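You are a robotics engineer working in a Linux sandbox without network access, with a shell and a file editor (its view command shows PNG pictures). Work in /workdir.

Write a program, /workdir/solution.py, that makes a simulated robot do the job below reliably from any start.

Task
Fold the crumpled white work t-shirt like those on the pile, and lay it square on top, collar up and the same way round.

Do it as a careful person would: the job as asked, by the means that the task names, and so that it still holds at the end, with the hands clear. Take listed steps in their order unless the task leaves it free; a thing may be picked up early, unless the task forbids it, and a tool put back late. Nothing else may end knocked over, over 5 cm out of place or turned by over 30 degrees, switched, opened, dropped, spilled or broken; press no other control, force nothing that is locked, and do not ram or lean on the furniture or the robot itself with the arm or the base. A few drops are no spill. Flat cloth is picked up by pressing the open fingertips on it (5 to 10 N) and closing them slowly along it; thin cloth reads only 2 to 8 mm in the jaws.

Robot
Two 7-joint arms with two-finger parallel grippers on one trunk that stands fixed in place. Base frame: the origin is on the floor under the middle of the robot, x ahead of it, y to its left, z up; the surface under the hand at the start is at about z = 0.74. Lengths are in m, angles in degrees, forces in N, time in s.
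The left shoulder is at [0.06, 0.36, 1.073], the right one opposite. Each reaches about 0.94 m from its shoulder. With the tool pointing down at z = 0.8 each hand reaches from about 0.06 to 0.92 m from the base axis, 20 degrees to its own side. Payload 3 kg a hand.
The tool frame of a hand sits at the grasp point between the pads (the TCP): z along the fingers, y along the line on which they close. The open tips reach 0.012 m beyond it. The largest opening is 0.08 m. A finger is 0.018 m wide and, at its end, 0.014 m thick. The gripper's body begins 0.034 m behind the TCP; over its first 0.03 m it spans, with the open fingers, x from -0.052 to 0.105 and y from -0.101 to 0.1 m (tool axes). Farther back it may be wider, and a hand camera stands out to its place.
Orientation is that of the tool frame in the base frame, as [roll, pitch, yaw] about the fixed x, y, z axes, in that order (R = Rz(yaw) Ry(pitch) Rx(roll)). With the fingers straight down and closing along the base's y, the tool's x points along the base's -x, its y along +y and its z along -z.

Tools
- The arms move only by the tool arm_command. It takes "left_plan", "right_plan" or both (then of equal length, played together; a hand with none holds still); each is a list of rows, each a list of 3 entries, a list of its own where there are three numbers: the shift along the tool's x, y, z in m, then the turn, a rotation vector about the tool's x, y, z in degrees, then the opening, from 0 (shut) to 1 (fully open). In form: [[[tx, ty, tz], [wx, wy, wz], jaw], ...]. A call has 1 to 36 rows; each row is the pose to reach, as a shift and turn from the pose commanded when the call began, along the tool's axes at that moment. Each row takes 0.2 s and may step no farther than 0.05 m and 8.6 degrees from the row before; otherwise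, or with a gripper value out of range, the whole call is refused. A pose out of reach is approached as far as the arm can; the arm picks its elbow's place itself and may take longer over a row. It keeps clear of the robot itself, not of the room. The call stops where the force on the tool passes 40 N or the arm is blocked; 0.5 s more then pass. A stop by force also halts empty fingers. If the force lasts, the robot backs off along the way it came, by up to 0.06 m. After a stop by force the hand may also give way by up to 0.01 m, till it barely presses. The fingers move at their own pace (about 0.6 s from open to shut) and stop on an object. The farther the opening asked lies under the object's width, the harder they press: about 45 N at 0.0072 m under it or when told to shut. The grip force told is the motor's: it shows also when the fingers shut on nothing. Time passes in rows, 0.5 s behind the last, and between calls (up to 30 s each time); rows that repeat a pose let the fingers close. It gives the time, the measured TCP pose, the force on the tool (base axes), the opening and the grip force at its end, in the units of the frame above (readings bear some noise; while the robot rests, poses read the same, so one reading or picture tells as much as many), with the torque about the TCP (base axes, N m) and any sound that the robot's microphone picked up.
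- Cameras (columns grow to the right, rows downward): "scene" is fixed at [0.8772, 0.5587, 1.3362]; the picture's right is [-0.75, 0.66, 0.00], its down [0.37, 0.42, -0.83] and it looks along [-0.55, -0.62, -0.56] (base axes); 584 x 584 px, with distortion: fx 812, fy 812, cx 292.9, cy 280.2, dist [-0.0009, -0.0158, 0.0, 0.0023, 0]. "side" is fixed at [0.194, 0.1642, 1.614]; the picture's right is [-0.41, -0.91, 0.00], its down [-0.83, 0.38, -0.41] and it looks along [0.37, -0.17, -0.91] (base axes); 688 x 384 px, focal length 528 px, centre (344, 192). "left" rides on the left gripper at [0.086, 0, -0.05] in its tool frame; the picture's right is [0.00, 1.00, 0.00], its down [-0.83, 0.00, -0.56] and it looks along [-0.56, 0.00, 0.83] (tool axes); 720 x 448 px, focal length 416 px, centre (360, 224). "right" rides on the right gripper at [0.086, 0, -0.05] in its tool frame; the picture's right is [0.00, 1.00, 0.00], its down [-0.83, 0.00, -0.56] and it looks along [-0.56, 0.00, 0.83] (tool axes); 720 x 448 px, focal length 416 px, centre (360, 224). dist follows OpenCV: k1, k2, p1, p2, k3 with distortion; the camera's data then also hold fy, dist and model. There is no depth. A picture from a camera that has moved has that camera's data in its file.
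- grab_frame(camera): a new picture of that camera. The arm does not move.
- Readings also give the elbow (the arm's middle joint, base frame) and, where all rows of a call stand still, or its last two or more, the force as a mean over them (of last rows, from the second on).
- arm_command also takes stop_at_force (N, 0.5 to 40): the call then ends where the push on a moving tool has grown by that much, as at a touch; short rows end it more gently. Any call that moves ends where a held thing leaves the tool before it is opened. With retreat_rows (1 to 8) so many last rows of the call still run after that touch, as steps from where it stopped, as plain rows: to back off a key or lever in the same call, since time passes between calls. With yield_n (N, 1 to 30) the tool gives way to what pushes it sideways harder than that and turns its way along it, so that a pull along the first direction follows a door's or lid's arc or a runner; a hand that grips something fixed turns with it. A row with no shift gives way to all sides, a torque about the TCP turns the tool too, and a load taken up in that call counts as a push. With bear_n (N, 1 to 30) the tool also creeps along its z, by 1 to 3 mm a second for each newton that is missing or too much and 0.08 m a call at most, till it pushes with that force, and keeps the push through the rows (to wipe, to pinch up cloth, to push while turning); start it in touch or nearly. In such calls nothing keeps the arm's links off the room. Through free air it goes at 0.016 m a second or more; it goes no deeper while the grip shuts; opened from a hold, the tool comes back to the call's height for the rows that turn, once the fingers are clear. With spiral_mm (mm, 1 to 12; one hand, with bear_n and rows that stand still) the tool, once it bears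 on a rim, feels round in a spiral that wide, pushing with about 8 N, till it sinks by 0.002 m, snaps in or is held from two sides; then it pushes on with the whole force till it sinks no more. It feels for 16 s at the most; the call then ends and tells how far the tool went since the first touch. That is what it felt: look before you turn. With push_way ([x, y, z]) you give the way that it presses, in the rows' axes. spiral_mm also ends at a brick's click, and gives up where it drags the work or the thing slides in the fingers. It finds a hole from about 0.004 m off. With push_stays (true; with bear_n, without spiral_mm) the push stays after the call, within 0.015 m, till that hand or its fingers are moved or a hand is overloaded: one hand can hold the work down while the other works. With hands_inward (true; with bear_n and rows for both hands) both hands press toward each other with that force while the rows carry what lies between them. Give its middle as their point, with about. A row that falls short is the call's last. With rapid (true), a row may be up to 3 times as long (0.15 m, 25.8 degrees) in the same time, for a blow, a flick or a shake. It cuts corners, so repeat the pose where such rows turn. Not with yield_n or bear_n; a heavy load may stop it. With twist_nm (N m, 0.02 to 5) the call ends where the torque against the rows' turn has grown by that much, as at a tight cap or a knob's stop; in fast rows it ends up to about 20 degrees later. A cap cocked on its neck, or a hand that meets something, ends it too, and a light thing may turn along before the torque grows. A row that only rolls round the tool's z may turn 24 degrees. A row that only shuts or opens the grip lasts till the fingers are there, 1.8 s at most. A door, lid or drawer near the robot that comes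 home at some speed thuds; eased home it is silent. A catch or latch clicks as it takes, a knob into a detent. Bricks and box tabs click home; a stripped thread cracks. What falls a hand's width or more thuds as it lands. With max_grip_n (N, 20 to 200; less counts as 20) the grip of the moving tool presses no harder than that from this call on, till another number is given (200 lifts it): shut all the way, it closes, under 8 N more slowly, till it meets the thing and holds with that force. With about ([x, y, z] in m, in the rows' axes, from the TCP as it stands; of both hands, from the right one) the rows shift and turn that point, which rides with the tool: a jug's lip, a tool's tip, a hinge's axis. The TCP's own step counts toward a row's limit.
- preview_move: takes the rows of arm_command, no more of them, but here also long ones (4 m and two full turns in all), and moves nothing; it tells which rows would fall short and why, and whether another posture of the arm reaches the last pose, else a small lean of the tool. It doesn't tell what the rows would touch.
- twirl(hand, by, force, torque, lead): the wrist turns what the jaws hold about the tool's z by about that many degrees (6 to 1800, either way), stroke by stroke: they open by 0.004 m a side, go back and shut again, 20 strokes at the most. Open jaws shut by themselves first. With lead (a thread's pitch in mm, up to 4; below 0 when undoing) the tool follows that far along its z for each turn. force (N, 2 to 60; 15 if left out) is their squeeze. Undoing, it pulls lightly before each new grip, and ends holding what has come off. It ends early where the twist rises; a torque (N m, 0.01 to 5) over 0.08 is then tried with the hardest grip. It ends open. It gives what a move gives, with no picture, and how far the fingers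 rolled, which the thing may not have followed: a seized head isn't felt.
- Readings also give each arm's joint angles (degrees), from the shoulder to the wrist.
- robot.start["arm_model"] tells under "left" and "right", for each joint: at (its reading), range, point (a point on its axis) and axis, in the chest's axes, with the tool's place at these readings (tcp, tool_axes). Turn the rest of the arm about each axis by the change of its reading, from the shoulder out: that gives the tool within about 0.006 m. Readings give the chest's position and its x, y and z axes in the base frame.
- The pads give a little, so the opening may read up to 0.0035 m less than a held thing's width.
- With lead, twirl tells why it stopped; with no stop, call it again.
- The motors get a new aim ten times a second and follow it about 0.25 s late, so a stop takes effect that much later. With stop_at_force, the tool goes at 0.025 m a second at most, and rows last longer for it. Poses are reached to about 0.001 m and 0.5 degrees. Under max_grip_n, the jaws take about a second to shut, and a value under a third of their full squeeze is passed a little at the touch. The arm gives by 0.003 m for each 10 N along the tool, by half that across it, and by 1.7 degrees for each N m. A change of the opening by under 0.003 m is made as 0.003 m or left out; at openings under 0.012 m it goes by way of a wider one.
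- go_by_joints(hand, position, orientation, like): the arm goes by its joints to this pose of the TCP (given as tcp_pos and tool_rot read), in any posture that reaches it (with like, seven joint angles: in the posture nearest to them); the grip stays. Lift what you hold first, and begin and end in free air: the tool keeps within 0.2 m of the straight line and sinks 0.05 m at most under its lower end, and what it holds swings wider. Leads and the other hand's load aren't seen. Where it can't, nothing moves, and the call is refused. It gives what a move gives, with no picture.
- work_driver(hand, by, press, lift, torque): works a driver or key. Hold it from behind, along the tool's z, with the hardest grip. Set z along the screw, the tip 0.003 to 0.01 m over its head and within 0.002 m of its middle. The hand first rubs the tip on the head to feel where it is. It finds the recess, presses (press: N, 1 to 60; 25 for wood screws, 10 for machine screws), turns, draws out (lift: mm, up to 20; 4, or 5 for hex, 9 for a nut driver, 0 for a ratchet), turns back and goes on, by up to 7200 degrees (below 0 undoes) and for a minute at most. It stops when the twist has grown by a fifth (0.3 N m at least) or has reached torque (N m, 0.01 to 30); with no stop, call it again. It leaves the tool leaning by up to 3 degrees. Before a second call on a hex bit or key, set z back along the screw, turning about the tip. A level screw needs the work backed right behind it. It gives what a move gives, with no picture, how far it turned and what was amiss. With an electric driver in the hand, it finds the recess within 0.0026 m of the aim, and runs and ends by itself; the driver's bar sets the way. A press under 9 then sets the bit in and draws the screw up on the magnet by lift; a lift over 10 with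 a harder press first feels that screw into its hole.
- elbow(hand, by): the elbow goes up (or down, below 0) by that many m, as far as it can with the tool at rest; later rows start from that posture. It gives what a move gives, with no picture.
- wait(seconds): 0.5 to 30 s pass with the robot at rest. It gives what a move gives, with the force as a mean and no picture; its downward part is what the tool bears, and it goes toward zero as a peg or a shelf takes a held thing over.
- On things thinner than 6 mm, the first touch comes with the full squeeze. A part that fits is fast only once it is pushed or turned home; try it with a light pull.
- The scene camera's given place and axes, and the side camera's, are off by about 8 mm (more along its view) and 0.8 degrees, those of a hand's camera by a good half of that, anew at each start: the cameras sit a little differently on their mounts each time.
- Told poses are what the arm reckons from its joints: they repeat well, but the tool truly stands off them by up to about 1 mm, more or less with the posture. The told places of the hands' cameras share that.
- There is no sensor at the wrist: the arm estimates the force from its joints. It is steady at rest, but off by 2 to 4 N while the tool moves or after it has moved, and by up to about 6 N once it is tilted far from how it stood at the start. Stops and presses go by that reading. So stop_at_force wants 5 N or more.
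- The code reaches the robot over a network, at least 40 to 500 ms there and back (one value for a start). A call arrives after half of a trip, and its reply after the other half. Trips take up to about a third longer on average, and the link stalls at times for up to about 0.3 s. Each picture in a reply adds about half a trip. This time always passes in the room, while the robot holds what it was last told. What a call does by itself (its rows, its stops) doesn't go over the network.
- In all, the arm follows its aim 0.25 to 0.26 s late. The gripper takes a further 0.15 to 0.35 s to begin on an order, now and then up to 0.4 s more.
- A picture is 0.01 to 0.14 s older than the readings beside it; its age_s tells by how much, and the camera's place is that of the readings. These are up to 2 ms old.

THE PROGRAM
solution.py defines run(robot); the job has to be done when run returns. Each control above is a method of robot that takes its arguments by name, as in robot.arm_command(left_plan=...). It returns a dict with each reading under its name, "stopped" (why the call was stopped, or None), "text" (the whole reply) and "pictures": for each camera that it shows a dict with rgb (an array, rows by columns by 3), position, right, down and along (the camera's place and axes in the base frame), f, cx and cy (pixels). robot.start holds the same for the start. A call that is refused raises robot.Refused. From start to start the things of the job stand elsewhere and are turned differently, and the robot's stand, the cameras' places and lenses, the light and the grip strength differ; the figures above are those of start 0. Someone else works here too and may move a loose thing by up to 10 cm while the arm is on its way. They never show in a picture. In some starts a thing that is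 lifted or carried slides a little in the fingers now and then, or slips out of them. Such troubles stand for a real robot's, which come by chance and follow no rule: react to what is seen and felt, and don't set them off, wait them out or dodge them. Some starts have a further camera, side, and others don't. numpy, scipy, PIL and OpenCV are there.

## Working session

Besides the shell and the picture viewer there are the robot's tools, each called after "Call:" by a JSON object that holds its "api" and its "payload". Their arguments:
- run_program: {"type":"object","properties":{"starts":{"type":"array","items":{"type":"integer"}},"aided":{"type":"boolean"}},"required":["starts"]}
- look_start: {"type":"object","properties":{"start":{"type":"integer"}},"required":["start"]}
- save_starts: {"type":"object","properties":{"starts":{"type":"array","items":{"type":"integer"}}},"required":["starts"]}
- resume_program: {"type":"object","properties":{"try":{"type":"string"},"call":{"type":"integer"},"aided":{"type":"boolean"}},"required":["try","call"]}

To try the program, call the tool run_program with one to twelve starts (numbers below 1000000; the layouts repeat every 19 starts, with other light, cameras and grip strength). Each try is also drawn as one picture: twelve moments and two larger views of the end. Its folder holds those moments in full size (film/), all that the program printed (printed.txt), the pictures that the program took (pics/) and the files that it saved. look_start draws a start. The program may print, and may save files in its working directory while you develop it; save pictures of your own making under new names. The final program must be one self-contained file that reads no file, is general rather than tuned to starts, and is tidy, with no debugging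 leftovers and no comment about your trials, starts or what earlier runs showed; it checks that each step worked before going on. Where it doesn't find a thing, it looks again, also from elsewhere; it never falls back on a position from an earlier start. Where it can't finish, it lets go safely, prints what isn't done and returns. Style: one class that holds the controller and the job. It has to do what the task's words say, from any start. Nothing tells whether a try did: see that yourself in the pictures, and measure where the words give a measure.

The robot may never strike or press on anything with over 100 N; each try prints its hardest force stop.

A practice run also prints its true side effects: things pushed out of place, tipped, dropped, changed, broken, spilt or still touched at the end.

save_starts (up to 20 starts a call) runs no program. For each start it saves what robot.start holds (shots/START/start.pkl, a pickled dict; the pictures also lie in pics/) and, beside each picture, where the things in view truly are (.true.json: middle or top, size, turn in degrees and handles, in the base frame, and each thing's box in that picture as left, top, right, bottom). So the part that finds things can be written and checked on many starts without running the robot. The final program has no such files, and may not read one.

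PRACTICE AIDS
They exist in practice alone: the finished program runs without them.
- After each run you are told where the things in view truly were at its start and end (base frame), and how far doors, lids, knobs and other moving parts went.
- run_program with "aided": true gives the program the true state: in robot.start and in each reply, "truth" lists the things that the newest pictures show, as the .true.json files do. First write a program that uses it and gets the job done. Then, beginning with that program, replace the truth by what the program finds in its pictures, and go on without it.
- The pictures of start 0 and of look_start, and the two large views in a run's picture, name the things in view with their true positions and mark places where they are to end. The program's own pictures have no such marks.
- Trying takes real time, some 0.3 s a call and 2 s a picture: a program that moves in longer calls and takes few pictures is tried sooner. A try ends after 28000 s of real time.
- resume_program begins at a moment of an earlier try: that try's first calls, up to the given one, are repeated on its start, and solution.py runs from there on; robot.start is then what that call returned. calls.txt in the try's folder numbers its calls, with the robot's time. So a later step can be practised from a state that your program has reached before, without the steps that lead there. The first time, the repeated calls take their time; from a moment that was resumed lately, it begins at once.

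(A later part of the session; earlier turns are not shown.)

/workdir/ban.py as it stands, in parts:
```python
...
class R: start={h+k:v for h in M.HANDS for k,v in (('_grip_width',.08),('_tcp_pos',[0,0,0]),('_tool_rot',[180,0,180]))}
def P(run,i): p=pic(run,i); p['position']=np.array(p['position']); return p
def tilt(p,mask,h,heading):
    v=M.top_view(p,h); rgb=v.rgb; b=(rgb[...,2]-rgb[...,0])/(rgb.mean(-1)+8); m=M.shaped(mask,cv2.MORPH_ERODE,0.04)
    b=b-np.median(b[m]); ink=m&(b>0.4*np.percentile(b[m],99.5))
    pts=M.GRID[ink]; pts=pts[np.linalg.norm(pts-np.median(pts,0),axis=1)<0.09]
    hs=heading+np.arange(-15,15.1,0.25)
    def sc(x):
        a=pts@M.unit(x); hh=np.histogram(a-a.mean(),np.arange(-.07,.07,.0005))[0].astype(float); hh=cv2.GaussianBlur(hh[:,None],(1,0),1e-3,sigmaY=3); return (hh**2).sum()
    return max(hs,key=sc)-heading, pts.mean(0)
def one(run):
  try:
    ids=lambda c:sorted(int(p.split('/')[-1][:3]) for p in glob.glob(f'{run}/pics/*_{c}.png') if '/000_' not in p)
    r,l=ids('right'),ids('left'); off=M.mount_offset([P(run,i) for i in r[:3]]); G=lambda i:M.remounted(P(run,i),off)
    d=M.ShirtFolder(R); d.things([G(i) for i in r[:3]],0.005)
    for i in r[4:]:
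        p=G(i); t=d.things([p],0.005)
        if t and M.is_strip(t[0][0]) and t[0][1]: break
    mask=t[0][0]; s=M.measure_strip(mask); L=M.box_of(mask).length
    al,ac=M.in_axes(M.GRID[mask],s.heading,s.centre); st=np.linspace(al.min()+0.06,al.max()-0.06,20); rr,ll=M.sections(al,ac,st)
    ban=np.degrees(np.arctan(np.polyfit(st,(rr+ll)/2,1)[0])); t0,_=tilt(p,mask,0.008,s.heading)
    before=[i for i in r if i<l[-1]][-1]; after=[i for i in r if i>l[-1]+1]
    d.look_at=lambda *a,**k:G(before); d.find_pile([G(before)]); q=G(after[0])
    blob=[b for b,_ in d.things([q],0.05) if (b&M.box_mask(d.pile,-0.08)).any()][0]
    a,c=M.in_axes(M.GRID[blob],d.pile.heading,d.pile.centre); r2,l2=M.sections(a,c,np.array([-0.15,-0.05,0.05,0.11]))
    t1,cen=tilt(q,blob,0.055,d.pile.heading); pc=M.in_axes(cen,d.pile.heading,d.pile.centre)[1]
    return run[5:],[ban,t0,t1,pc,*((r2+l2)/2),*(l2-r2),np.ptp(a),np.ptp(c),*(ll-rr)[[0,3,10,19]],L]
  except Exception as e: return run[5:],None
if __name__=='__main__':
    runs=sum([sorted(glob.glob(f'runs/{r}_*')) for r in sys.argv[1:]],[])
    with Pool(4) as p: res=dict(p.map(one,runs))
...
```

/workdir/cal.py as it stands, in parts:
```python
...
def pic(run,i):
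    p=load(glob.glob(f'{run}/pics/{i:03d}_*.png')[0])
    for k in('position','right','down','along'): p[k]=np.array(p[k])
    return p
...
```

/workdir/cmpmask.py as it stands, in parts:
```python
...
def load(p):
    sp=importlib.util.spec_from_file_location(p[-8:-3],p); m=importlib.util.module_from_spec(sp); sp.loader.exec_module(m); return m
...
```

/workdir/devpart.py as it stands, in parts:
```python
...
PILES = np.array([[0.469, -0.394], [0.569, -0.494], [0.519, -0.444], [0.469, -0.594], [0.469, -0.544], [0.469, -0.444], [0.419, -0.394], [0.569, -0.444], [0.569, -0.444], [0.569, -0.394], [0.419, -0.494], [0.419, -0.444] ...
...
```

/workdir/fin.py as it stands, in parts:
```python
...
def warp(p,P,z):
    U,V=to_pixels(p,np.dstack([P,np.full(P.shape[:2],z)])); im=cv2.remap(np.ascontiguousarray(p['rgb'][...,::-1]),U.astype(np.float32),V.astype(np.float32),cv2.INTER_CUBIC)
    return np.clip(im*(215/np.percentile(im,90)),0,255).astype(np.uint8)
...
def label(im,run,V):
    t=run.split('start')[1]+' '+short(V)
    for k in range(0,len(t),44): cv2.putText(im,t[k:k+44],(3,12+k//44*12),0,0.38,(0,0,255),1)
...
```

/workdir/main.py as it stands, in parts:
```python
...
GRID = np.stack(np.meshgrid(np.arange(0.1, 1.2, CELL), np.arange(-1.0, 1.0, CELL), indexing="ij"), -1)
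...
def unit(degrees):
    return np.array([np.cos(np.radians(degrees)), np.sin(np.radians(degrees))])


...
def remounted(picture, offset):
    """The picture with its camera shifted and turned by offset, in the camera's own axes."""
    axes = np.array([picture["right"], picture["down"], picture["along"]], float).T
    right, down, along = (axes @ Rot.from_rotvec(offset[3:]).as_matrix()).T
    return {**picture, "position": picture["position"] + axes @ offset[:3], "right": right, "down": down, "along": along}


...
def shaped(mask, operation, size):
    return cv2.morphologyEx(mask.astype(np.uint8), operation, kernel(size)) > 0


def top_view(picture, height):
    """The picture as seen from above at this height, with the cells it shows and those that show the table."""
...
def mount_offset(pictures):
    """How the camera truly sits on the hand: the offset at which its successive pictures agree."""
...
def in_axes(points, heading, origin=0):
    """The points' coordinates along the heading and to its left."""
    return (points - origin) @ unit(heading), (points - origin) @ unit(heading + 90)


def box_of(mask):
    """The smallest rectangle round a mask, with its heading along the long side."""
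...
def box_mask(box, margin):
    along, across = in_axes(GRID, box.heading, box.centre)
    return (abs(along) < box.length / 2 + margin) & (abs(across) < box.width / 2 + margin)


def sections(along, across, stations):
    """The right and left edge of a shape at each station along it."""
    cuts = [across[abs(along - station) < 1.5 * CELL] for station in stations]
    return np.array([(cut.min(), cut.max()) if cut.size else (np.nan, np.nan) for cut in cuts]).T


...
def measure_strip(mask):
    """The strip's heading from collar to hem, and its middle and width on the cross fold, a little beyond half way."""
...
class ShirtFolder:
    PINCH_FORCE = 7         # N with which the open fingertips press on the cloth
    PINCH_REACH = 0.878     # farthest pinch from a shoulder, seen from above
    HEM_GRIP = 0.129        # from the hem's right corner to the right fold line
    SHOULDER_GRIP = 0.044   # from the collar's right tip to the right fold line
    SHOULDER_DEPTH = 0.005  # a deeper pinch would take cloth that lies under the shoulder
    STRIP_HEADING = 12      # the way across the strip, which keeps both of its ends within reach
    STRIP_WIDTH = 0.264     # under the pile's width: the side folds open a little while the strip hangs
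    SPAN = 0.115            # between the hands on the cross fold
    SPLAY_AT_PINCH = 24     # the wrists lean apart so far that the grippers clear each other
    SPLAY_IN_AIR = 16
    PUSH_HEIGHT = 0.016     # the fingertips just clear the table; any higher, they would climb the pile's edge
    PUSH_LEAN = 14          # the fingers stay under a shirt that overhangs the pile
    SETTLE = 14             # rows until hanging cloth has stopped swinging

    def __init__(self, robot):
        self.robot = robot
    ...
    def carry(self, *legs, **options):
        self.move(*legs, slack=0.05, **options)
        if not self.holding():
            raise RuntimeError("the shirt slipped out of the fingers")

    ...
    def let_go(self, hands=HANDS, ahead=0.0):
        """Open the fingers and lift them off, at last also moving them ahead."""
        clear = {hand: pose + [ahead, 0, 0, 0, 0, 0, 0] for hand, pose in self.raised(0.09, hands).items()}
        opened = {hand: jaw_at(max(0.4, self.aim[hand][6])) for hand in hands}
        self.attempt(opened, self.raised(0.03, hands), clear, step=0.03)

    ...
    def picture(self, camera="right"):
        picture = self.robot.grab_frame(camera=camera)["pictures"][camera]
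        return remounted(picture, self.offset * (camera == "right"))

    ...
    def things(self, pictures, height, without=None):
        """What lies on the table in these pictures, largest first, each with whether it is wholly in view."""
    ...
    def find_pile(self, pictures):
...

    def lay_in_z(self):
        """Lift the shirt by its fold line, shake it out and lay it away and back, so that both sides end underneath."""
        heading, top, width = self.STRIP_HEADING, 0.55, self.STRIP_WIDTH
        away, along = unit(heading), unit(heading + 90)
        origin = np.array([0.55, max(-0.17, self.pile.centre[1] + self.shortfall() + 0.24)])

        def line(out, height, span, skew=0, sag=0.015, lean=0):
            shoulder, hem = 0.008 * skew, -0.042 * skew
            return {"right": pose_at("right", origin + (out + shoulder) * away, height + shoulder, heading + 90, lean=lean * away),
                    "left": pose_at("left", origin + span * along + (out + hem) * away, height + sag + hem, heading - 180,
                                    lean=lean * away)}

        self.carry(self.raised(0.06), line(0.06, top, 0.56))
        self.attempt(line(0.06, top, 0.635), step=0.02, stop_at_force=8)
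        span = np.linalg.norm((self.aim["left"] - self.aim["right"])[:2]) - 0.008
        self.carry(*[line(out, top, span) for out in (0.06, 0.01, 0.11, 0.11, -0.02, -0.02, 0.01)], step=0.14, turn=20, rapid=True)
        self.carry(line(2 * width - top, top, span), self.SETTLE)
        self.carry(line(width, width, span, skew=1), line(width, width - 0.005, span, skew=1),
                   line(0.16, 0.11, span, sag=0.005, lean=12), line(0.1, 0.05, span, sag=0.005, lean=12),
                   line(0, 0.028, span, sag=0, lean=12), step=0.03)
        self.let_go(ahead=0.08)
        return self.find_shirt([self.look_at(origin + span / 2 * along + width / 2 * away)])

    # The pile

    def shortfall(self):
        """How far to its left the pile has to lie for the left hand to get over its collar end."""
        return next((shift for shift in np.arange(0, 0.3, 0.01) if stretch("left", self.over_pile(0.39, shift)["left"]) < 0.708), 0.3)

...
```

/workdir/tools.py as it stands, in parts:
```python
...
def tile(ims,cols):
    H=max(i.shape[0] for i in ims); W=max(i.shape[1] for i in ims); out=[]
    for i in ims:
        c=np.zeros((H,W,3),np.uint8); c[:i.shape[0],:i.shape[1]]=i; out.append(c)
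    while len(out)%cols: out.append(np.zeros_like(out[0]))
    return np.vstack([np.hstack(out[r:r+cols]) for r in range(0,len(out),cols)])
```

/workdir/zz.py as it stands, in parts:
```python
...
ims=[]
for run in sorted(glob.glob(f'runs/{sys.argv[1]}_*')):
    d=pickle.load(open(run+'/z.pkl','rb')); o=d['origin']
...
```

View /workdir/v/z.jpg

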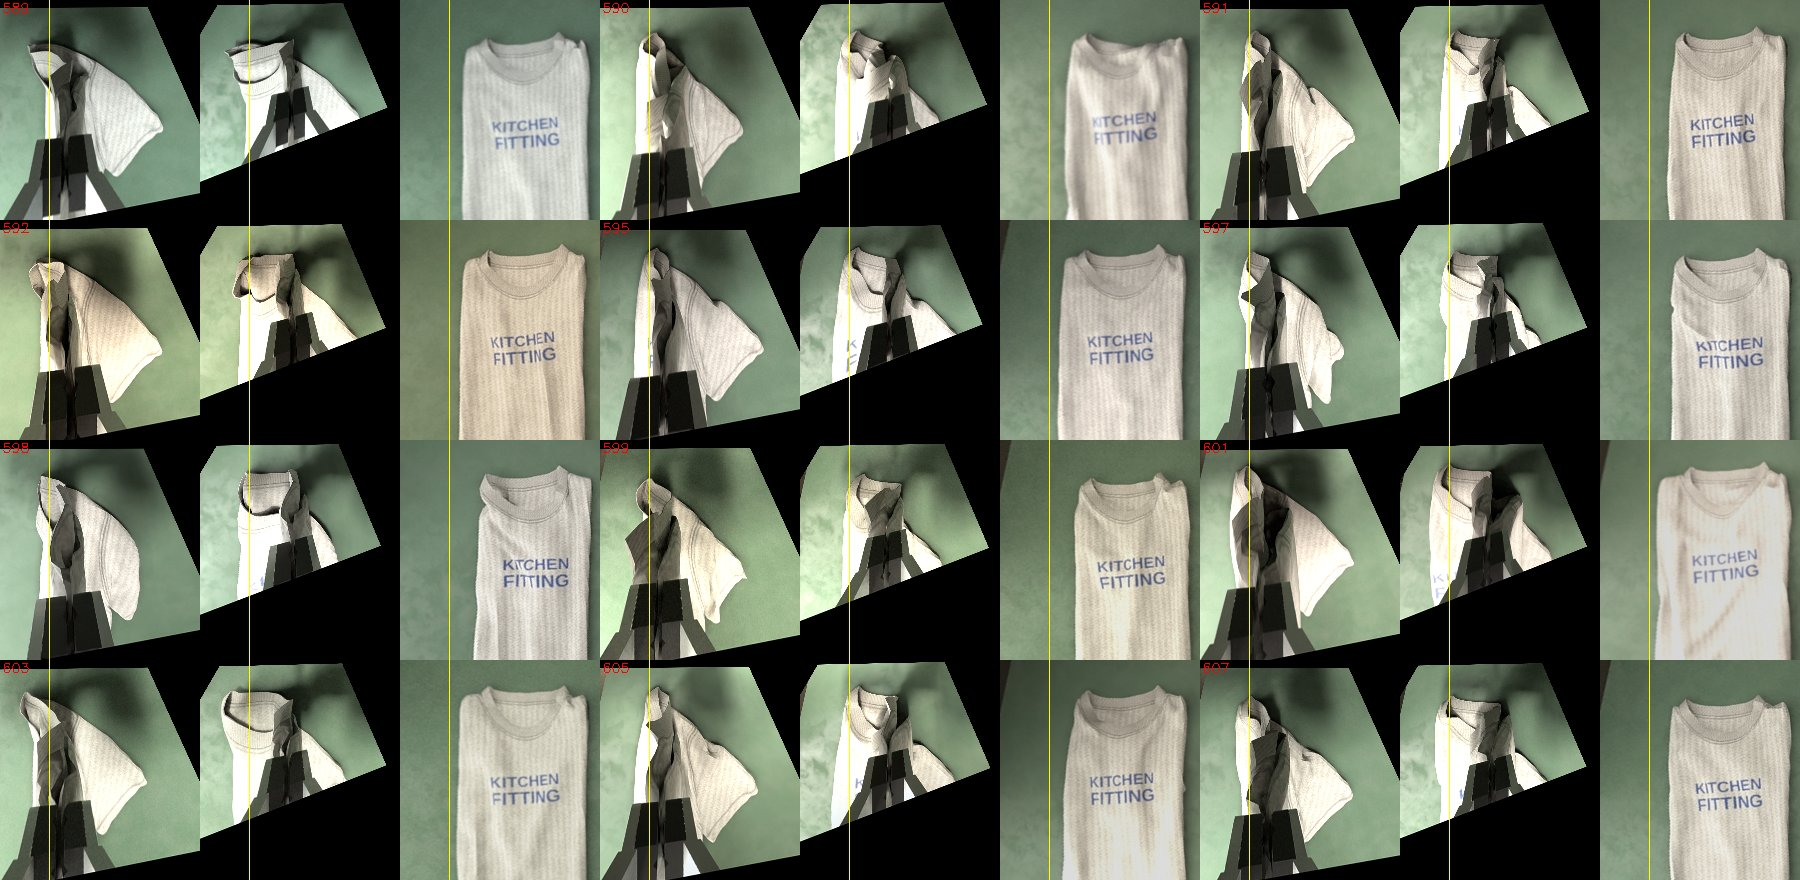

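```bash
cd /workdir && cat > zr.py <<'E'
import sys,glob,pickle,numpy as np,cv2,main as M
np.set_printoptions(precision=3,suppress=True,linewidth=200)
def edge(p,o,st,h=0.015):
    v=M.top_view(p,h); out,al=M.in_axes(M.GRID,12,o); e=[]
    g=M.shaped(v.green,cv2.MORPH_OPEN,0.01)
    for s in st:
        k=(abs(al-s)<0.003)&(out>0.2)&(out<0.36)&v.seen; kk=k&g
        e.append(out[kk].min() if kk.any() else np.nan)
    return np.array(e)
A=[];B=[];W=[];F=[]
for run in sorted(glob.glob(f'runs/{sys.argv[1]}_*')):
    d=pickle.load(open(run+'/z.pkl','rb')); o=d['origin']
    out,al=M.in_axes(M.GRID[d['mask']],12,o); r,l=M.sections(al,out,np.array([0.03,0.1,0.2,0.3,0.45,0.58]))
    a=edge(d['a'],o,[0.03,0.06,0.09,0.12,0.15,0.18]); b=edge(d['b'],o,[0.03,0.06,0.09,0.12,0.15,0.18]); A.append(a);B.append(b);W.append(l-r);F.append(l)
    print(run[-3:],a,b,l-r)
A,B,W,F=map(np.array,(A,B,W,F))
for n,X in(('a',A),('b',B)):
    for j in range(6):
        x=X[:,j]; ok=np.isfinite(x)
        if ok.sum()<8: continue
        s=''
        for nm,y in(('w.1',W[:,1]),('w.3',W[:,3]),('w.58',W[:,5]),('far.2',F[:,2])):
            c=np.polyfit(x[ok],y[ok],1); s+=' | %s slope %.2f sd %.4f->%.4f'%(nm,c[0],y[ok].std(),(y[ok]-np.polyval(c,x[ok])).std())
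        print(n,j,ok.sum(),'mean %.3f'%x[ok].mean(),s)
E
python zr.py 051
```

```text
589 [0.297 0.287 0.269 0.269 0.269 0.269] [0.291 0.288 0.275 0.352   nan   nan] [0.248 0.256 0.253 0.256 0.25  0.271]
590 [0.2   0.287 0.286 0.287 0.286 0.288] [0.276 0.282 0.283 0.204   nan 0.22 ] [0.234 0.244 0.247 0.244 0.257 0.269]
591 [0.2   0.274 0.278 0.277 0.277 0.277] [0.268 0.27  0.273 0.212 0.213 0.22 ] [0.224 0.23  0.233 0.24  0.248 0.261]
592 [0.299 0.287 0.279 0.279 0.279 0.279] [0.284 0.289 0.274 0.201 0.2   0.213] [0.25  0.249 0.251 0.253 0.26  0.27 ]
595 [0.28  0.284 0.286 0.289 0.289 0.291] [0.274 0.28  0.281   nan   nan   nan] [0.246 0.249 0.251 0.254 0.257 0.26 ]
597 [0.2   0.282 0.279 0.269 0.269 0.269] [0.272 0.274 0.275 0.205   nan 0.216] [0.236 0.236 0.236 0.237 0.246 0.252]
598 [0.283 0.286 0.285 0.275 0.277 0.279] [0.278 0.28  0.279   nan   nan 0.212] [0.224 0.229 0.23  0.228 0.236 0.248]
599 [0.2   0.275 0.287 0.308 0.3   0.32 ] [0.264 0.268 0.269 0.215   nan   nan] [0.22  0.235 0.23  0.233 0.237 0.272]
601 [0.295 0.298 0.3   0.299 0.211 0.29 ] [0.292 0.295 0.297 0.214 0.202   nan] [0.266 0.271 0.266 0.271 0.274 0.261]
603 [0.309 0.297 0.227 0.294 0.294 0.346] [0.311 0.303 0.292 0.215 0.222 0.226] [0.259 0.261 0.261 0.264 0.261 0.258]
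605 [0.272 0.278 0.285 0.288 0.289 0.291] [0.272 0.274 0.28  0.352   nan   nan] [0.228 0.236 0.244 0.244 0.253 0.262]
607 [0.2   0.288 0.201 0.205 0.281 0.277] [0.284 0.286 0.285 0.202 0.207   nan] [0.237 0.246 0.242 0.243 0.244 0.256]
a 0 12 mean 0.253  | w.1 slope 0.16 sd 0.0124->0.0100 | w.3 slope 0.17 sd 0.0121->0.0094 | w.58 slope -0.00 sd 0.0073->0.0073 | far.2 slope 0.19 sd 0.0130->0.0097
a 1 12 mean 0.285  | w.1 slope 1.44 sd 0.0124->0.0066 | w.3 slope 1.23 sd 0.0121->0.0082 | w.58 slope -0.16 sd 0.0073->0.0072 | far.2 slope 1.09 sd 0.0130->0.0103
a 2 12 mean 0.272  | w.1 slope -0.07 sd 0.0124->0.0122 | w.3 slope -0.04 sd 0.0121->0.0121 | w.58 slope 0.05 sd 0.0073->0.0071 | far.2 slope -0.01 sd 0.0130->0.0130
a 3 12 mean 0.278  | w.1 slope 0.06 sd 0.0124->0.0123 | w.3 slope 0.10 sd 0.0121->0.0119 | w.58 slope 0.10 sd 0.0073->0.0069 | far.2 slope 0.13 sd 0.0130->0.0126
a 4 12 mean 0.277  | w.1 slope -0.30 sd 0.0124->0.0105 | w.3 slope -0.27 sd 0.0121->0.0106 | w.58 slope 0.05 sd 0.0073->0.0072 | far.2 slope -0.18 sd 0.0130->0.0124
a 5 12 mean 0.290  | w.1 slope 0.16 sd 0.0124->0.0119 | w.3 slope 0.16 sd 0.0121->0.0116 | w.58 slope 0.04 sd 0.0073->0.0072 | far.2 slope 0.14 sd 0.0130->0.0126
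b 0 12 mean 0.281  | w.1 slope 0.80 sd 0.0124->0.0075 | w.3 slope 0.74 sd 0.0121->0.0081 | w.58 slope -0.04 sd 0.0073->0.0073 | far.2 slope 0.67 sd 0.0130->0.0101
b 1 12 mean 0.283  | w.1 slope 1.06 sd 0.0124->0.0065 | w.3 slope 0.97 sd 0.0121->0.0074 | w.58 slope -0.02 sd 0.0073->0.0073 | far.2 slope 0.92 sd 0.0130->0.0092
b 2 12 mean 0.280  | w.1 slope 1.15 sd 0.0124->0.0086 | w.3 slope 1.08 sd 0.0121->0.0088 | w.58 slope -0.30 sd 0.0073->0.0069 | far.2 slope 1.00 sd 0.0130->0.0104
b 3 10 mean 0.237  | w.1 slope -0.00 sd 0.0124->0.0124 | w.3 slope 0.02 sd 0.0115->0.0114 | w.58 slope 0.03 sd 0.0064->0.0062 | far.2 slope 0.04 sd 0.0119->0.0117
```

```bash
cd /workdir && python - <<'E'
s=open('main.py').read()
new='''    def loose_fold(self, origin):
        """How far across from the origin the strip's far fold lies, seen from the hand that holds the shoulder."""
        view = top_view(self.picture(), 0.015)
        out, along = in_axes(GRID[shaped(view.seen & ~view.green, cv2.MORPH_OPEN, 0.01)], self.STRIP_HEADING, origin)
        return np.median(sections(along[out < 0.35], out[out < 0.35], np.linspace(0.03, 0.09, 7))[1])

    def lay_in_z(self):
        """Lift the shirt by its fold line, shake it out and lay it away and back, so that both sides end underneath.

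        The far fold rolls along as the hands come back, so the strip gains half of any way that they go on.
        """
'''
a=s.index('    def lay_in_z(self):'); b=s.index('        heading, top, width = self.STRIP_HEADING')
s=s[:a]+new+s[b:]
old=s[s.index('        self.carry(line(width, width, span, skew=1)'):s.index('        self.let_go(ahead=0.08)')]
s=s.replace(old,'''        self.carry(line(width, width, span, skew=1), line(width, width - 0.005, span, skew=1),
                   line(0.16, 0.11, span, sag=0.005, lean=12), step=0.03)
        further = np.clip(2 * np.nan_to_num(self.LOOSE_FOLD - self.loose_fold(origin)), -0.03, 0.07)
        self.carry(line(0.1, 0.05, span, sag=0.005, lean=12),
                   {"right": line(-further, 0.028, span, lean=12)["right"],
                    "left": line(-further / 2, 0.028, span, sag=0, lean=12)["left"]}, step=0.03)
''')
s=s.replace('0.008 * skew, -0.042 * skew','0.008 * skew, -0.048 * skew')
s=s.replace('''    SPAN = 0.115 ''','''    LOOSE_FOLD = 0.298      # where the far fold of a strip of that width lies before it is drawn tight
    SPAN = 0.115 ''')
open('main.py','w').write(s)
E
python - <<'E'
import glob,pickle,numpy as np,sys
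sys.path.insert(0,'/workdir'); import main as M
class R: start={h+k:v for h in M.HANDS for k,v in (('_grip_width',.08),('_tcp_pos',[0,0,0]),('_tool_rot',[180,0,180]))}
X=[];W=[]
for run in sorted(glob.glob('/workdir/runs/051_*')):
    d=pickle.load(open(run+'/z.pkl','rb')); o=d['origin']; f=M.ShirtFolder(R); f.picture=lambda:d['b']
    out,al=M.in_axes(M.GRID[d['mask']],12,o); r,l=M.sections(al,out,np.array([0.03,0.1,0.2,0.3,0.45,0.58]))
    X.append(f.loose_fold(o)); W.append(l-r)
X,W=np.array(X),np.array(W); print(X.round(3),X.mean())
for j in range(6):
    c=np.polyfit(X,W[:,j],1); print(j,W[:,j].mean().round(4),c[0].round(2),W[:,j].std().round(4),(W[:,j]-np.polyval(c,X)).std().round(4))
E
```

```text
[0.286 0.281 0.269 0.284 0.279 0.273 0.278 0.267 0.295 0.303 0.273 0.285] 0.28103074740187933
0 0.2394 1.24 0.014 0.0067
1 0.2453 1.07 0.0124 0.0062
2 0.2453 0.96 0.0113 0.0061
3 0.2471 0.98 0.0121 0.0072
4 0.2519 0.67 0.0104 0.008
5 0.2615 -0.04 0.0073 0.0073
```

```bash
cd /workdir && cp main.py solution.py && python -c "import solution" && sed -n '/def loose_fold/,/# The pile/p' solution.py
```

```text
    def loose_fold(self, origin):
        """How far across from the origin the strip's far fold lies, seen from the hand that holds the shoulder."""
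        view = top_view(self.picture(), 0.015)
        out, along = in_axes(GRID[shaped(view.seen & ~view.green, cv2.MORPH_OPEN, 0.01)], self.STRIP_HEADING, origin)
        return np.median(sections(along[out < 0.35], out[out < 0.35], np.linspace(0.03, 0.09, 7))[1])

    def lay_in_z(self):
        """Lift the shirt by its fold line, shake it out and lay it away and back, so that both sides end underneath.

        The far fold rolls along as the hands come back, so the strip gains half of any way that they go on.
        """
        heading, top, width = self.STRIP_HEADING, 0.55, self.STRIP_WIDTH
        away, along = unit(heading), unit(heading + 90)
        origin = np.array([0.55, max(-0.17, self.pile.centre[1] + self.shortfall() + 0.24)])

        def line(out, height, span, skew=0, sag=0.015, lean=0):
            shoulder, hem = 0.008 * skew, -0.048 * skew
            return {"right": pose_at("right", origin + (out + shoulder) * away, height + shoulder, heading + 90, lean=lean * away),
                    "left": pose_at("left", origin + span * along + (out + hem) * away, height + sag + hem, heading - 180,
                                    lean=lean * away)}

        self.carry(self.raised(0.06), line(0.06, top, 0.56))
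        self.attempt(line(0.06, top, 0.635), step=0.02, stop_at_force=8)
        span = np.linalg.norm((self.aim["left"] - self.aim["right"])[:2]) - 0.008
        self.carry(*[line(out, top, span) for out in (0.06, 0.01, 0.11, 0.11, -0.02, -0.02, 0.01)], step=0.14, turn=20, rapid=True)
        self.carry(line(2 * width - top, top, span), self.SETTLE)
        self.carry(line(width, width, span, skew=1), line(width, width - 0.005, span, skew=1),
                   line(0.16, 0.11, span, sag=0.005, lean=12), step=0.03)
        further = np.clip(2 * np.nan_to_num(self.LOOSE_FOLD - self.loose_fold(origin)), -0.03, 0.07)
        self.carry(line(0.1, 0.05, span, sag=0.005, lean=12),
                   {"right": line(-further, 0.028, span, lean=12)["right"],
                    "left": line(-further / 2, 0.028, span, sag=0, lean=12)["left"]}, step=0.03)
        self.let_go(ahead=0.08)
        return self.find_shirt([self.look_at(origin + span / 2 * along + width / 2 * away)])

    # The pile
```

Call:
{"api": "run_program", "payload": {"starts": [608,609,611,612,613,615,617,619,621,623,625,626]}}

```text
start 608: the program ran to its end; ended at 119 s after 50 calls; force stops 0; side effects: none; picture: runs/052_start608/film.png
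truly, at the start (base frame, m): white work t-shirt middle [0.578, 0.126, 0.752], its own corners (two of the hem, then the upper outer ends) [[0.347, 0.365, 0.742], [0.322, -0.059, 0.742], [0.681, -0.19, 0.757], [0.73, 0.374, 0.741]], the middle of its top edge [0.73, 0.104, 0.745], 55% lying open; folded white t-shirt middle [0.469, -0.394, 0.769], turned -89.0 degrees; folded white t-shirt middle [0.486, -0.389, 0.749], turned -91.0 degrees
truly, at the end (base frame, m): white work t-shirt middle [0.448, -0.396, 0.792], its own corners (two of the hem, then the upper outer ends) [[0.605, -0.268, 0.801], [0.588, -0.412, 0.784], [0.565, -0.347, 0.787], [0.514, -0.338, 0.789]], the middle of its top edge [0.62, -0.386, 0.783], 27% lying open
Done: laying the shirt neatly on the pile.
Done: leaving the pile in its place.

start 609: the program ran to its end; ended at 113 s after 52 calls; force stops 0; side effects: none; picture: runs/052_start609/film.png
truly, at the start (base frame, m): white work t-shirt middle [0.666, 0.025, 0.752], its own corners (two of the hem, then the upper outer ends) [[0.43, 0.259, 0.742], [0.413, -0.166, 0.742], [0.774, -0.291, 0.757], [0.813, 0.275, 0.741]], the middle of its top edge [0.819, 0.006, 0.745], 55% lying open; folded white t-shirt middle [0.569, -0.494, 0.769], turned -89.0 degrees; folded white t-shirt middle [0.586, -0.489, 0.749], turned -91.0 degrees
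truly, at the end (base frame, m): white work t-shirt middle [0.562, -0.506, 0.794], its own corners (two of the hem, then the upper outer ends) [[0.699, -0.41, 0.781], [0.689, -0.53, 0.785], [0.669, -0.443, 0.801], [0.615, -0.468, 0.79]], the middle of its top edge [0.737, -0.502, 0.781], 27% lying open
Done: laying the shirt neatly on the pile.
Done: leaving the pile in its place.

start 611: the program ran to its end; ended at 122 s after 50 calls; force stops 0; side effects: none; picture: runs/052_start611/film.png
truly, at the start (base frame, m): white work t-shirt middle [0.567, -0.075, 0.752], its own corners (two of the hem, then the upper outer ends) [[0.334, 0.163, 0.742], [0.31, -0.261, 0.742], [0.669, -0.391, 0.757], [0.717, 0.173, 0.741]], the middle of its top edge [0.719, -0.096, 0.745], 55% lying open; folded white t-shirt middle [0.469, -0.594, 0.769], turned -89.0 degrees; folded white t-shirt middle [0.486, -0.589, 0.749], turned -91.0 degrees
truly, at the end (base frame, m): white work t-shirt middle [0.461, -0.592, 0.793], its own corners (two of the hem, then the upper outer ends) [[0.595, -0.491, 0.795], [0.578, -0.623, 0.787], [0.581, -0.531, 0.799], [0.541, -0.543, 0.784]], the middle of its top edge [0.64, -0.57, 0.781], 28% lying open
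Done: laying the shirt neatly on the pile.
Done: leaving the pile in its place.

start 612: the program ran to its end; ended at 118 s after 50 calls; force stops 0; side effects: none; picture: runs/052_start612/film.png
truly, at the start (base frame, m): white work t-shirt middle [0.546, -0.019, 0.752], its own corners (two of the hem, then the upper outer ends) [[0.286, 0.188, 0.742], [0.315, -0.236, 0.742], [0.688, -0.32, 0.757], [0.664, 0.246, 0.741]], the middle of its top edge [0.699, -0.021, 0.745], 55% lying open; folded white t-shirt middle [0.469, -0.544, 0.769], turned -89.0 degrees; folded white t-shirt middle [0.486, -0.539, 0.749], turned -91.0 degrees
truly, at the end (base frame, m): white work t-shirt middle [0.456, -0.553, 0.793], its own corners (two of the hem, then the upper outer ends) [[0.615, -0.455, 0.79], [0.591, -0.583, 0.792], [0.567, -0.504, 0.794], [0.519, -0.496, 0.787]], the middle of its top edge [0.623, -0.528, 0.781], 27% lying open
Done: laying the shirt neatly on the pile.
Done: leaving the pile in its place.

start 613: the program ran to its end; ended at 105 s after 50 calls; force stops 0; side effects: none; picture: runs/052_start613/film.png
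truly, at the start (base frame, m): white work t-shirt middle [0.555, 0.088, 0.752], its own corners (two of the hem, then the upper outer ends) [[0.28, 0.275, 0.742], [0.34, -0.145, 0.742], [0.718, -0.202, 0.757], [0.653, 0.361, 0.741]], the middle of its top edge [0.707, 0.097, 0.745], 55% lying open; folded white t-shirt middle [0.469, -0.444, 0.769], turned -89.0 degrees; folded white t-shirt middle [0.486, -0.439, 0.749], turned -91.0 degrees
truly, at the end (base frame, m): white work t-shirt middle [0.452, -0.455, 0.794], its own corners (two of the hem, then the upper outer ends) [[0.62, -0.368, 0.787], [0.589, -0.485, 0.79], [0.563, -0.388, 0.803], [0.51, -0.445, 0.786]], the middle of its top edge [0.622, -0.425, 0.781], 26% lying open
Done: laying the shirt neatly on the pile.
Done: leaving the pile in its place.

start 615: the program ran to its end; ended at 135 s after 50 calls; force stops 0; side effects: none; picture: runs/052_start615/film.png
truly, at the start (base frame, m): white work t-shirt middle [0.649, 0.069, 0.752], its own corners (two of the hem, then the upper outer ends) [[0.398, 0.289, 0.742], [0.407, -0.136, 0.742], [0.776, -0.239, 0.757], [0.78, 0.328, 0.741]], the middle of its top edge [0.802, 0.059, 0.746], 55% lying open; folded white t-shirt middle [0.569, -0.444, 0.769], turned -89.0 degrees; folded white t-shirt middle [0.586, -0.439, 0.749], turned -91.0 degrees
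truly, at the end (base frame, m): white work t-shirt middle [0.554, -0.449, 0.796], its own corners (two of the hem, then the upper outer ends) [[0.719, -0.344, 0.794], [0.659, -0.486, 0.789], [0.652, -0.381, 0.808], [0.623, -0.431, 0.79]], the middle of its top edge [0.725, -0.425, 0.781], 26% lying open
Done: laying the shirt neatly on the pile.
Done: leaving the pile in its place.

start 617: the program ran to its end; ended at 107 s after 50 calls; force stops 0; side effects: none; picture: runs/052_start617/film.png
truly, at the start (base frame, m): white work t-shirt middle [0.695, 0.155, 0.752], its own corners (two of the hem, then the upper outer ends) [[0.432, 0.358, 0.742], [0.467, -0.065, 0.742], [0.841, -0.144, 0.757], [0.81, 0.421, 0.741]], the middle of its top edge [0.849, 0.154, 0.745], 55% lying open; folded white t-shirt middle [0.569, -0.394, 0.769], turned -89.0 degrees; folded white t-shirt middle [0.586, -0.389, 0.749], turned -91.0 degrees
truly, at the end (base frame, m): white work t-shirt middle [0.553, -0.396, 0.794], its own corners (two of the hem, then the upper outer ends) [[0.701, -0.296, 0.788], [0.682, -0.417, 0.789], [0.666, -0.34, 0.799], [0.625, -0.367, 0.784]], the middle of its top edge [0.719, -0.382, 0.781], 26% lying open
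Done: laying the shirt neatly on the pile.
Done: leaving the pile in its place.

start 619: the program ran to its end; ended at 125 s after 50 calls; force stops 0; side effects: none; picture: runs/052_start619/film.png
truly, at the start (base frame, m): white work t-shirt middle [0.535, 0.09, 0.752], its own corners (two of the hem, then the upper outer ends) [[0.256, 0.272, 0.742], [0.325, -0.147, 0.742], [0.704, -0.197, 0.757], [0.628, 0.365, 0.741]], the middle of its top edge [0.688, 0.103, 0.746], 55% lying open; folded white t-shirt middle [0.419, -0.444, 0.769], turned -89.0 degrees; folded white t-shirt middle [0.436, -0.439, 0.749], turned -91.0 degrees
truly, at the end (base frame, m): white work t-shirt middle [0.402, -0.452, 0.795], its own corners (two of the hem, then the upper outer ends) [[0.547, -0.357, 0.795], [0.513, -0.462, 0.79], [0.509, -0.392, 0.797], [0.472, -0.403, 0.784]], the middle of its top edge [0.575, -0.46, 0.781], 26% lying open
Done: laying the shirt neatly on the pile.
Done: leaving the pile in its place.

start 621: the program ran to its end; ended at 120 s after 50 calls; force stops 0; side effects: none; picture: runs/052_start621/film.png
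truly, at the start (base frame, m): white work t-shirt middle [0.577, 0.044, 0.752], its own corners (two of the hem, then the upper outer ends) [[0.359, 0.296, 0.742], [0.309, -0.125, 0.742], [0.659, -0.278, 0.757], [0.742, 0.282, 0.741]], the middle of its top edge [0.727, 0.013, 0.746], 55% lying open; folded white t-shirt middle [0.469, -0.494, 0.769], turned -89.0 degrees; folded white t-shirt middle [0.486, -0.489, 0.749], turned -91.0 degrees
truly, at the end (base frame, m): white work t-shirt middle [0.452, -0.495, 0.794], its own corners (two of the hem, then the upper outer ends) [[0.591, -0.39, 0.798], [0.571, -0.519, 0.791], [0.559, -0.45, 0.8], [0.511, -0.444, 0.786]], the middle of its top edge [0.622, -0.484, 0.781], 28% lying open
Done: laying the shirt neatly on the pile.
Done: leaving the pile in its place.

start 623: the program ran to its end; ended at 119 s after 50 calls; force stops 0; side effects: none; picture: runs/052_start623/film.png
truly, at the start (base frame, m): white work t-shirt middle [0.571, 0.104, 0.752], its own corners (two of the hem, then the upper outer ends) [[0.292, 0.285, 0.742], [0.361, -0.133, 0.742], [0.741, -0.182, 0.757], [0.663, 0.379, 0.741]], the middle of its top edge [0.724, 0.116, 0.746], 55% lying open; folded white t-shirt middle [0.469, -0.444, 0.769], turned -89.0 degrees; folded white t-shirt middle [0.486, -0.439, 0.749], turned -91.0 degrees
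truly, at the end (base frame, m): white work t-shirt middle [0.447, -0.45, 0.794], its own corners (two of the hem, then the upper outer ends) [[0.605, -0.364, 0.783], [0.578, -0.499, 0.787], [0.542, -0.391, 0.807], [0.52, -0.409, 0.786]], the middle of its top edge [0.624, -0.43, 0.781], 27% lying open
Done: laying the shirt neatly on the pile.
Done: leaving the pile in its place.

start 625: the program ran to its end; ended at 111 s after 50 calls; force stops 0; side effects: none; picture: runs/052_start625/film.png
truly, at the start (base frame, m): white work t-shirt middle [0.567, 0.066, 0.752], its own corners (two of the hem, then the upper outer ends) [[0.336, 0.305, 0.742], [0.309, -0.119, 0.742], [0.668, -0.251, 0.757], [0.719, 0.313, 0.741]], the middle of its top edge [0.718, 0.043, 0.746], 55% lying open; folded white t-shirt middle [0.469, -0.494, 0.769], turned -89.0 degrees
truly, at the end (base frame, m): white work t-shirt middle [0.451, -0.489, 0.798], its own corners (two of the hem, then the upper outer ends) [[0.582, -0.458, 0.781], [0.544, -0.467, 0.794], [0.565, -0.404, 0.816], [0.505, -0.514, 0.788]], the middle of its top edge [0.625, -0.467, 0.782], 22% lying open
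Done: laying the shirt neatly on the pile.
Done: leaving the pile in its place.

start 626: the program ran to its end; ended at 109 s after 50 calls; force stops 0; side effects: none; picture: runs/052_start626/film.png
truly, at the start (base frame, m): white work t-shirt middle [0.508, 0.079, 0.752], its own corners (two of the hem, then the upper outer ends) [[0.273, 0.315, 0.742], [0.252, -0.109, 0.742], [0.612, -0.238, 0.757], [0.657, 0.327, 0.741]], the middle of its top edge [0.66, 0.058, 0.746], 55% lying open; folded white t-shirt middle [0.419, -0.444, 0.769], turned -89.0 degrees; folded white t-shirt middle [0.436, -0.439, 0.749], turned -91.0 degrees
truly, at the end (base frame, m): white work t-shirt middle [0.398, -0.45, 0.795], its own corners (two of the hem, then the upper outer ends) [[0.539, -0.371, 0.796], [0.496, -0.476, 0.796], [0.53, -0.417, 0.785], [0.475, -0.427, 0.787]], the middle of its top edge [0.579, -0.427, 0.781], 29% lying open
Done: laying the shirt neatly on the pile.
Done: leaving the pile in its place.
```

```bash
cd /workdir; cat > ev.py <<'E'
"""ev.py RUN: clean builds with the loose-fold picture: v/s.jpg strips, v/f.jpg finals, v/e.jpg ends"""
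import sys,glob,numpy as np,cv2,tools,main as M
from cal import pic
from fin2 import view,label,warp,PILES
from ban import tilt
np.set_printoptions(precision=3,suppress=True,linewidth=200)
class R: start={h+k:v for h in M.HANDS for k,v in (('_grip_width',.08),('_tcp_pos',[0,0,0]),('_tool_rot',[180,0,180]))}
def P(run,i): p=pic(run,i); p['position']=np.array(p['position']); return p
S=[];F=[];E=[];T=[]
for run in sum([sorted(glob.glob(f'runs/{r}_*'),key=lambda r:int(r.split('start')[1])) for r in sys.argv[1:]],[]):
  try:
    ids=lambda c:sorted(int(p.split('/')[-1][:3]) for p in glob.glob(f'{run}/pics/*_{c}.png') if '/000_' not in p)
    r,l=ids('right'),ids('left'); off=M.mount_offset([P(run,i) for i in r[:3]]); G=lambda i:M.remounted(P(run,i),off)
    d=M.ShirtFolder(R); d.things([G(i) for i in r[:3]],0.005); d.look_at=lambda *a,**k:G(r[0]); d.find_pile([G(i) for i in r[:2]])
    origin=np.array([0.55,max(-0.17,d.pile.centre[1]+d.shortfall()+0.24)])
    z={i:P(run,i)['position'][2] for i in r}; loose=[i for i in r if 0.87<z[i]<0.915 and z[r[min(r.index(i)+1,len(r)-1)]]>1.2][0]
    d.picture=lambda:G(loose); lf=d.loose_fold(origin); p=G(r[r.index(loose)+1])
    mask=d.things([p],0.005,without=d.pile)[0][0]; s=M.measure_strip(mask); b=M.box_of(mask)
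    al,ac=M.in_axes(M.GRID[mask],s.heading,s.centre); rr,ll=M.sections(al,ac,al.min()+np.array([0.06,0.14,0.24,0.36,0.48,0.62]))
    u=M.unit(s.heading); v=np.array([u[1],-u[0]]); res=0.0018
    a,bb=np.meshgrid(np.arange(-0.41,0.37,res),np.arange(0.18,-0.18,-res),indexing='ij'); im=warp(p,s.centre+a[...,None]*u+bb[...,None]*v,0.748)
    for k in(-0.13,0.13): cv2.line(im,(int((0.18+k)/res),0),(int((0.18+k)/res),999),(0,255,255),1)
    label(im,run,''); S.append(im)
    high=[i for i in r if z[i]>1.15]; before=[i for i in high if i<l[-1]][-1]; after=[i for i in high if i>l[-1]]
    d.look_at=lambda *a,**k:G(before); d.find_pile([G(before)]); q=G(after[0])
    blob=[b for b,_ in d.things([q],0.05) if (b&M.box_mask(d.pile,-0.08)).any()][0]; a,c=M.in_axes(M.GRID[blob],d.pile.heading,d.pile.centre)
    im=view(run,after[0],off,(d.pile.centre,d.pile.heading),0.0012); label(im,run,''); F.append(im)
    t=tilt(q,blob,0.055,d.pile.heading)[0]
    print(run[-3:],'loose %.3f'%lf,'head %.1f L %.3f'%(s.heading,b.length),ll-rr,'| along %.3f %.3f across %.3f %.3f size %.3f x %.3f tilt %.1f'%(a.min(),a.max(),c.min(),c.max(),np.ptp(a),np.ptp(c),t))
    T.append([lf,*(ll-rr),a.min(),a.max(),c.min(),c.max(),np.ptp(a),np.ptp(c),t])
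    im=view(run,r[-1],off,(PILES[int(run.split('start')[1])%19],1),0.0012); label(im,run,''); E.append(im)
  except Exception as e: print(run,repr(e))
print('mean',np.nanmean(T,0)); print('sd  ',np.nanstd(T,0))
for n,ims,k in(('s',S,6),('f',F,4),('e',E,4)): cv2.imwrite(f'v/{n}.jpg',tools.tile(ims,k),[1,88])
E
python ev.py 052
```

```text
608 loose 0.271 head 98.5 L 0.707 [0.247 0.251 0.25  0.259 0.27  0.281] | along -0.193 0.178 across -0.149 0.146 size 0.371 x 0.295 tilt 4.0
runs/052_start609 RuntimeError('the pile of folded shirts was not found')
611 loose 0.273 head 100.3 L 0.695 [0.252 0.251 0.25  0.249 0.252 0.26 ] | along -0.188 0.187 across -0.138 0.145 size 0.375 x 0.284 tilt 3.5
612 loose 0.282 head 98.3 L 0.697 [0.247 0.255 0.259 0.257 0.265 0.268] | along -0.187 0.182 across -0.149 0.142 size 0.369 x 0.290 tilt 4.0
613 loose 0.268 head 96.0 L 0.697 [0.225 0.232 0.24  0.249 0.256 0.271] | along -0.185 0.177 across -0.142 0.137 size 0.361 x 0.279 tilt 3.0
615 loose 0.293 head 100.0 L 0.700 [0.246 0.248 0.253 0.255 0.265 0.275] | along -0.186 0.180 across -0.135 0.146 size 0.366 x 0.281 tilt 5.8
617 loose 0.278 head 99.8 L 0.700 [0.23  0.234 0.238 0.248 0.262 0.277] | along -0.189 0.172 across -0.140 0.138 size 0.361 x 0.278 tilt 4.8
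619 loose 0.305 head 102.7 L 0.694 [0.246 0.252 0.252 0.251 0.257 0.25 ] | along -0.187 0.174 across -0.157 0.138 size 0.361 x 0.294 tilt -3.5
621 loose 0.275 head 99.1 L 0.701 [0.26  0.27  0.274 0.281 0.284 0.282] | along -0.190 0.180 across -0.143 0.153 size 0.369 x 0.296 tilt 6.2
623 loose 0.281 head 98.9 L 0.699 [0.25  0.259 0.262 0.259 0.271 0.266] | along -0.192 0.176 across -0.146 0.139 size 0.368 x 0.285 tilt 2.5
625 loose 0.264 head 99.1 L 0.704 [0.217 0.211 0.209 0.205 0.209 0.209] | along -0.186 0.178 across -0.137 0.138 size 0.364 x 0.275 tilt -1.5
626 loose 0.269 head 97.3 L 0.696 [0.24  0.244 0.246 0.253 0.266 0.284] | along -0.205 0.185 across -0.151 0.144 size 0.389 x 0.295 tilt 2.0
mean [ 0.278  0.242  0.246  0.248  0.251  0.26   0.266 -0.19   0.179 -0.144  0.142  0.369  0.287  2.795]
sd   [0.011 0.012 0.015 0.016 0.017 0.018 0.02  0.005 0.004 0.006 0.005 0.008 0.007 2.808]
```

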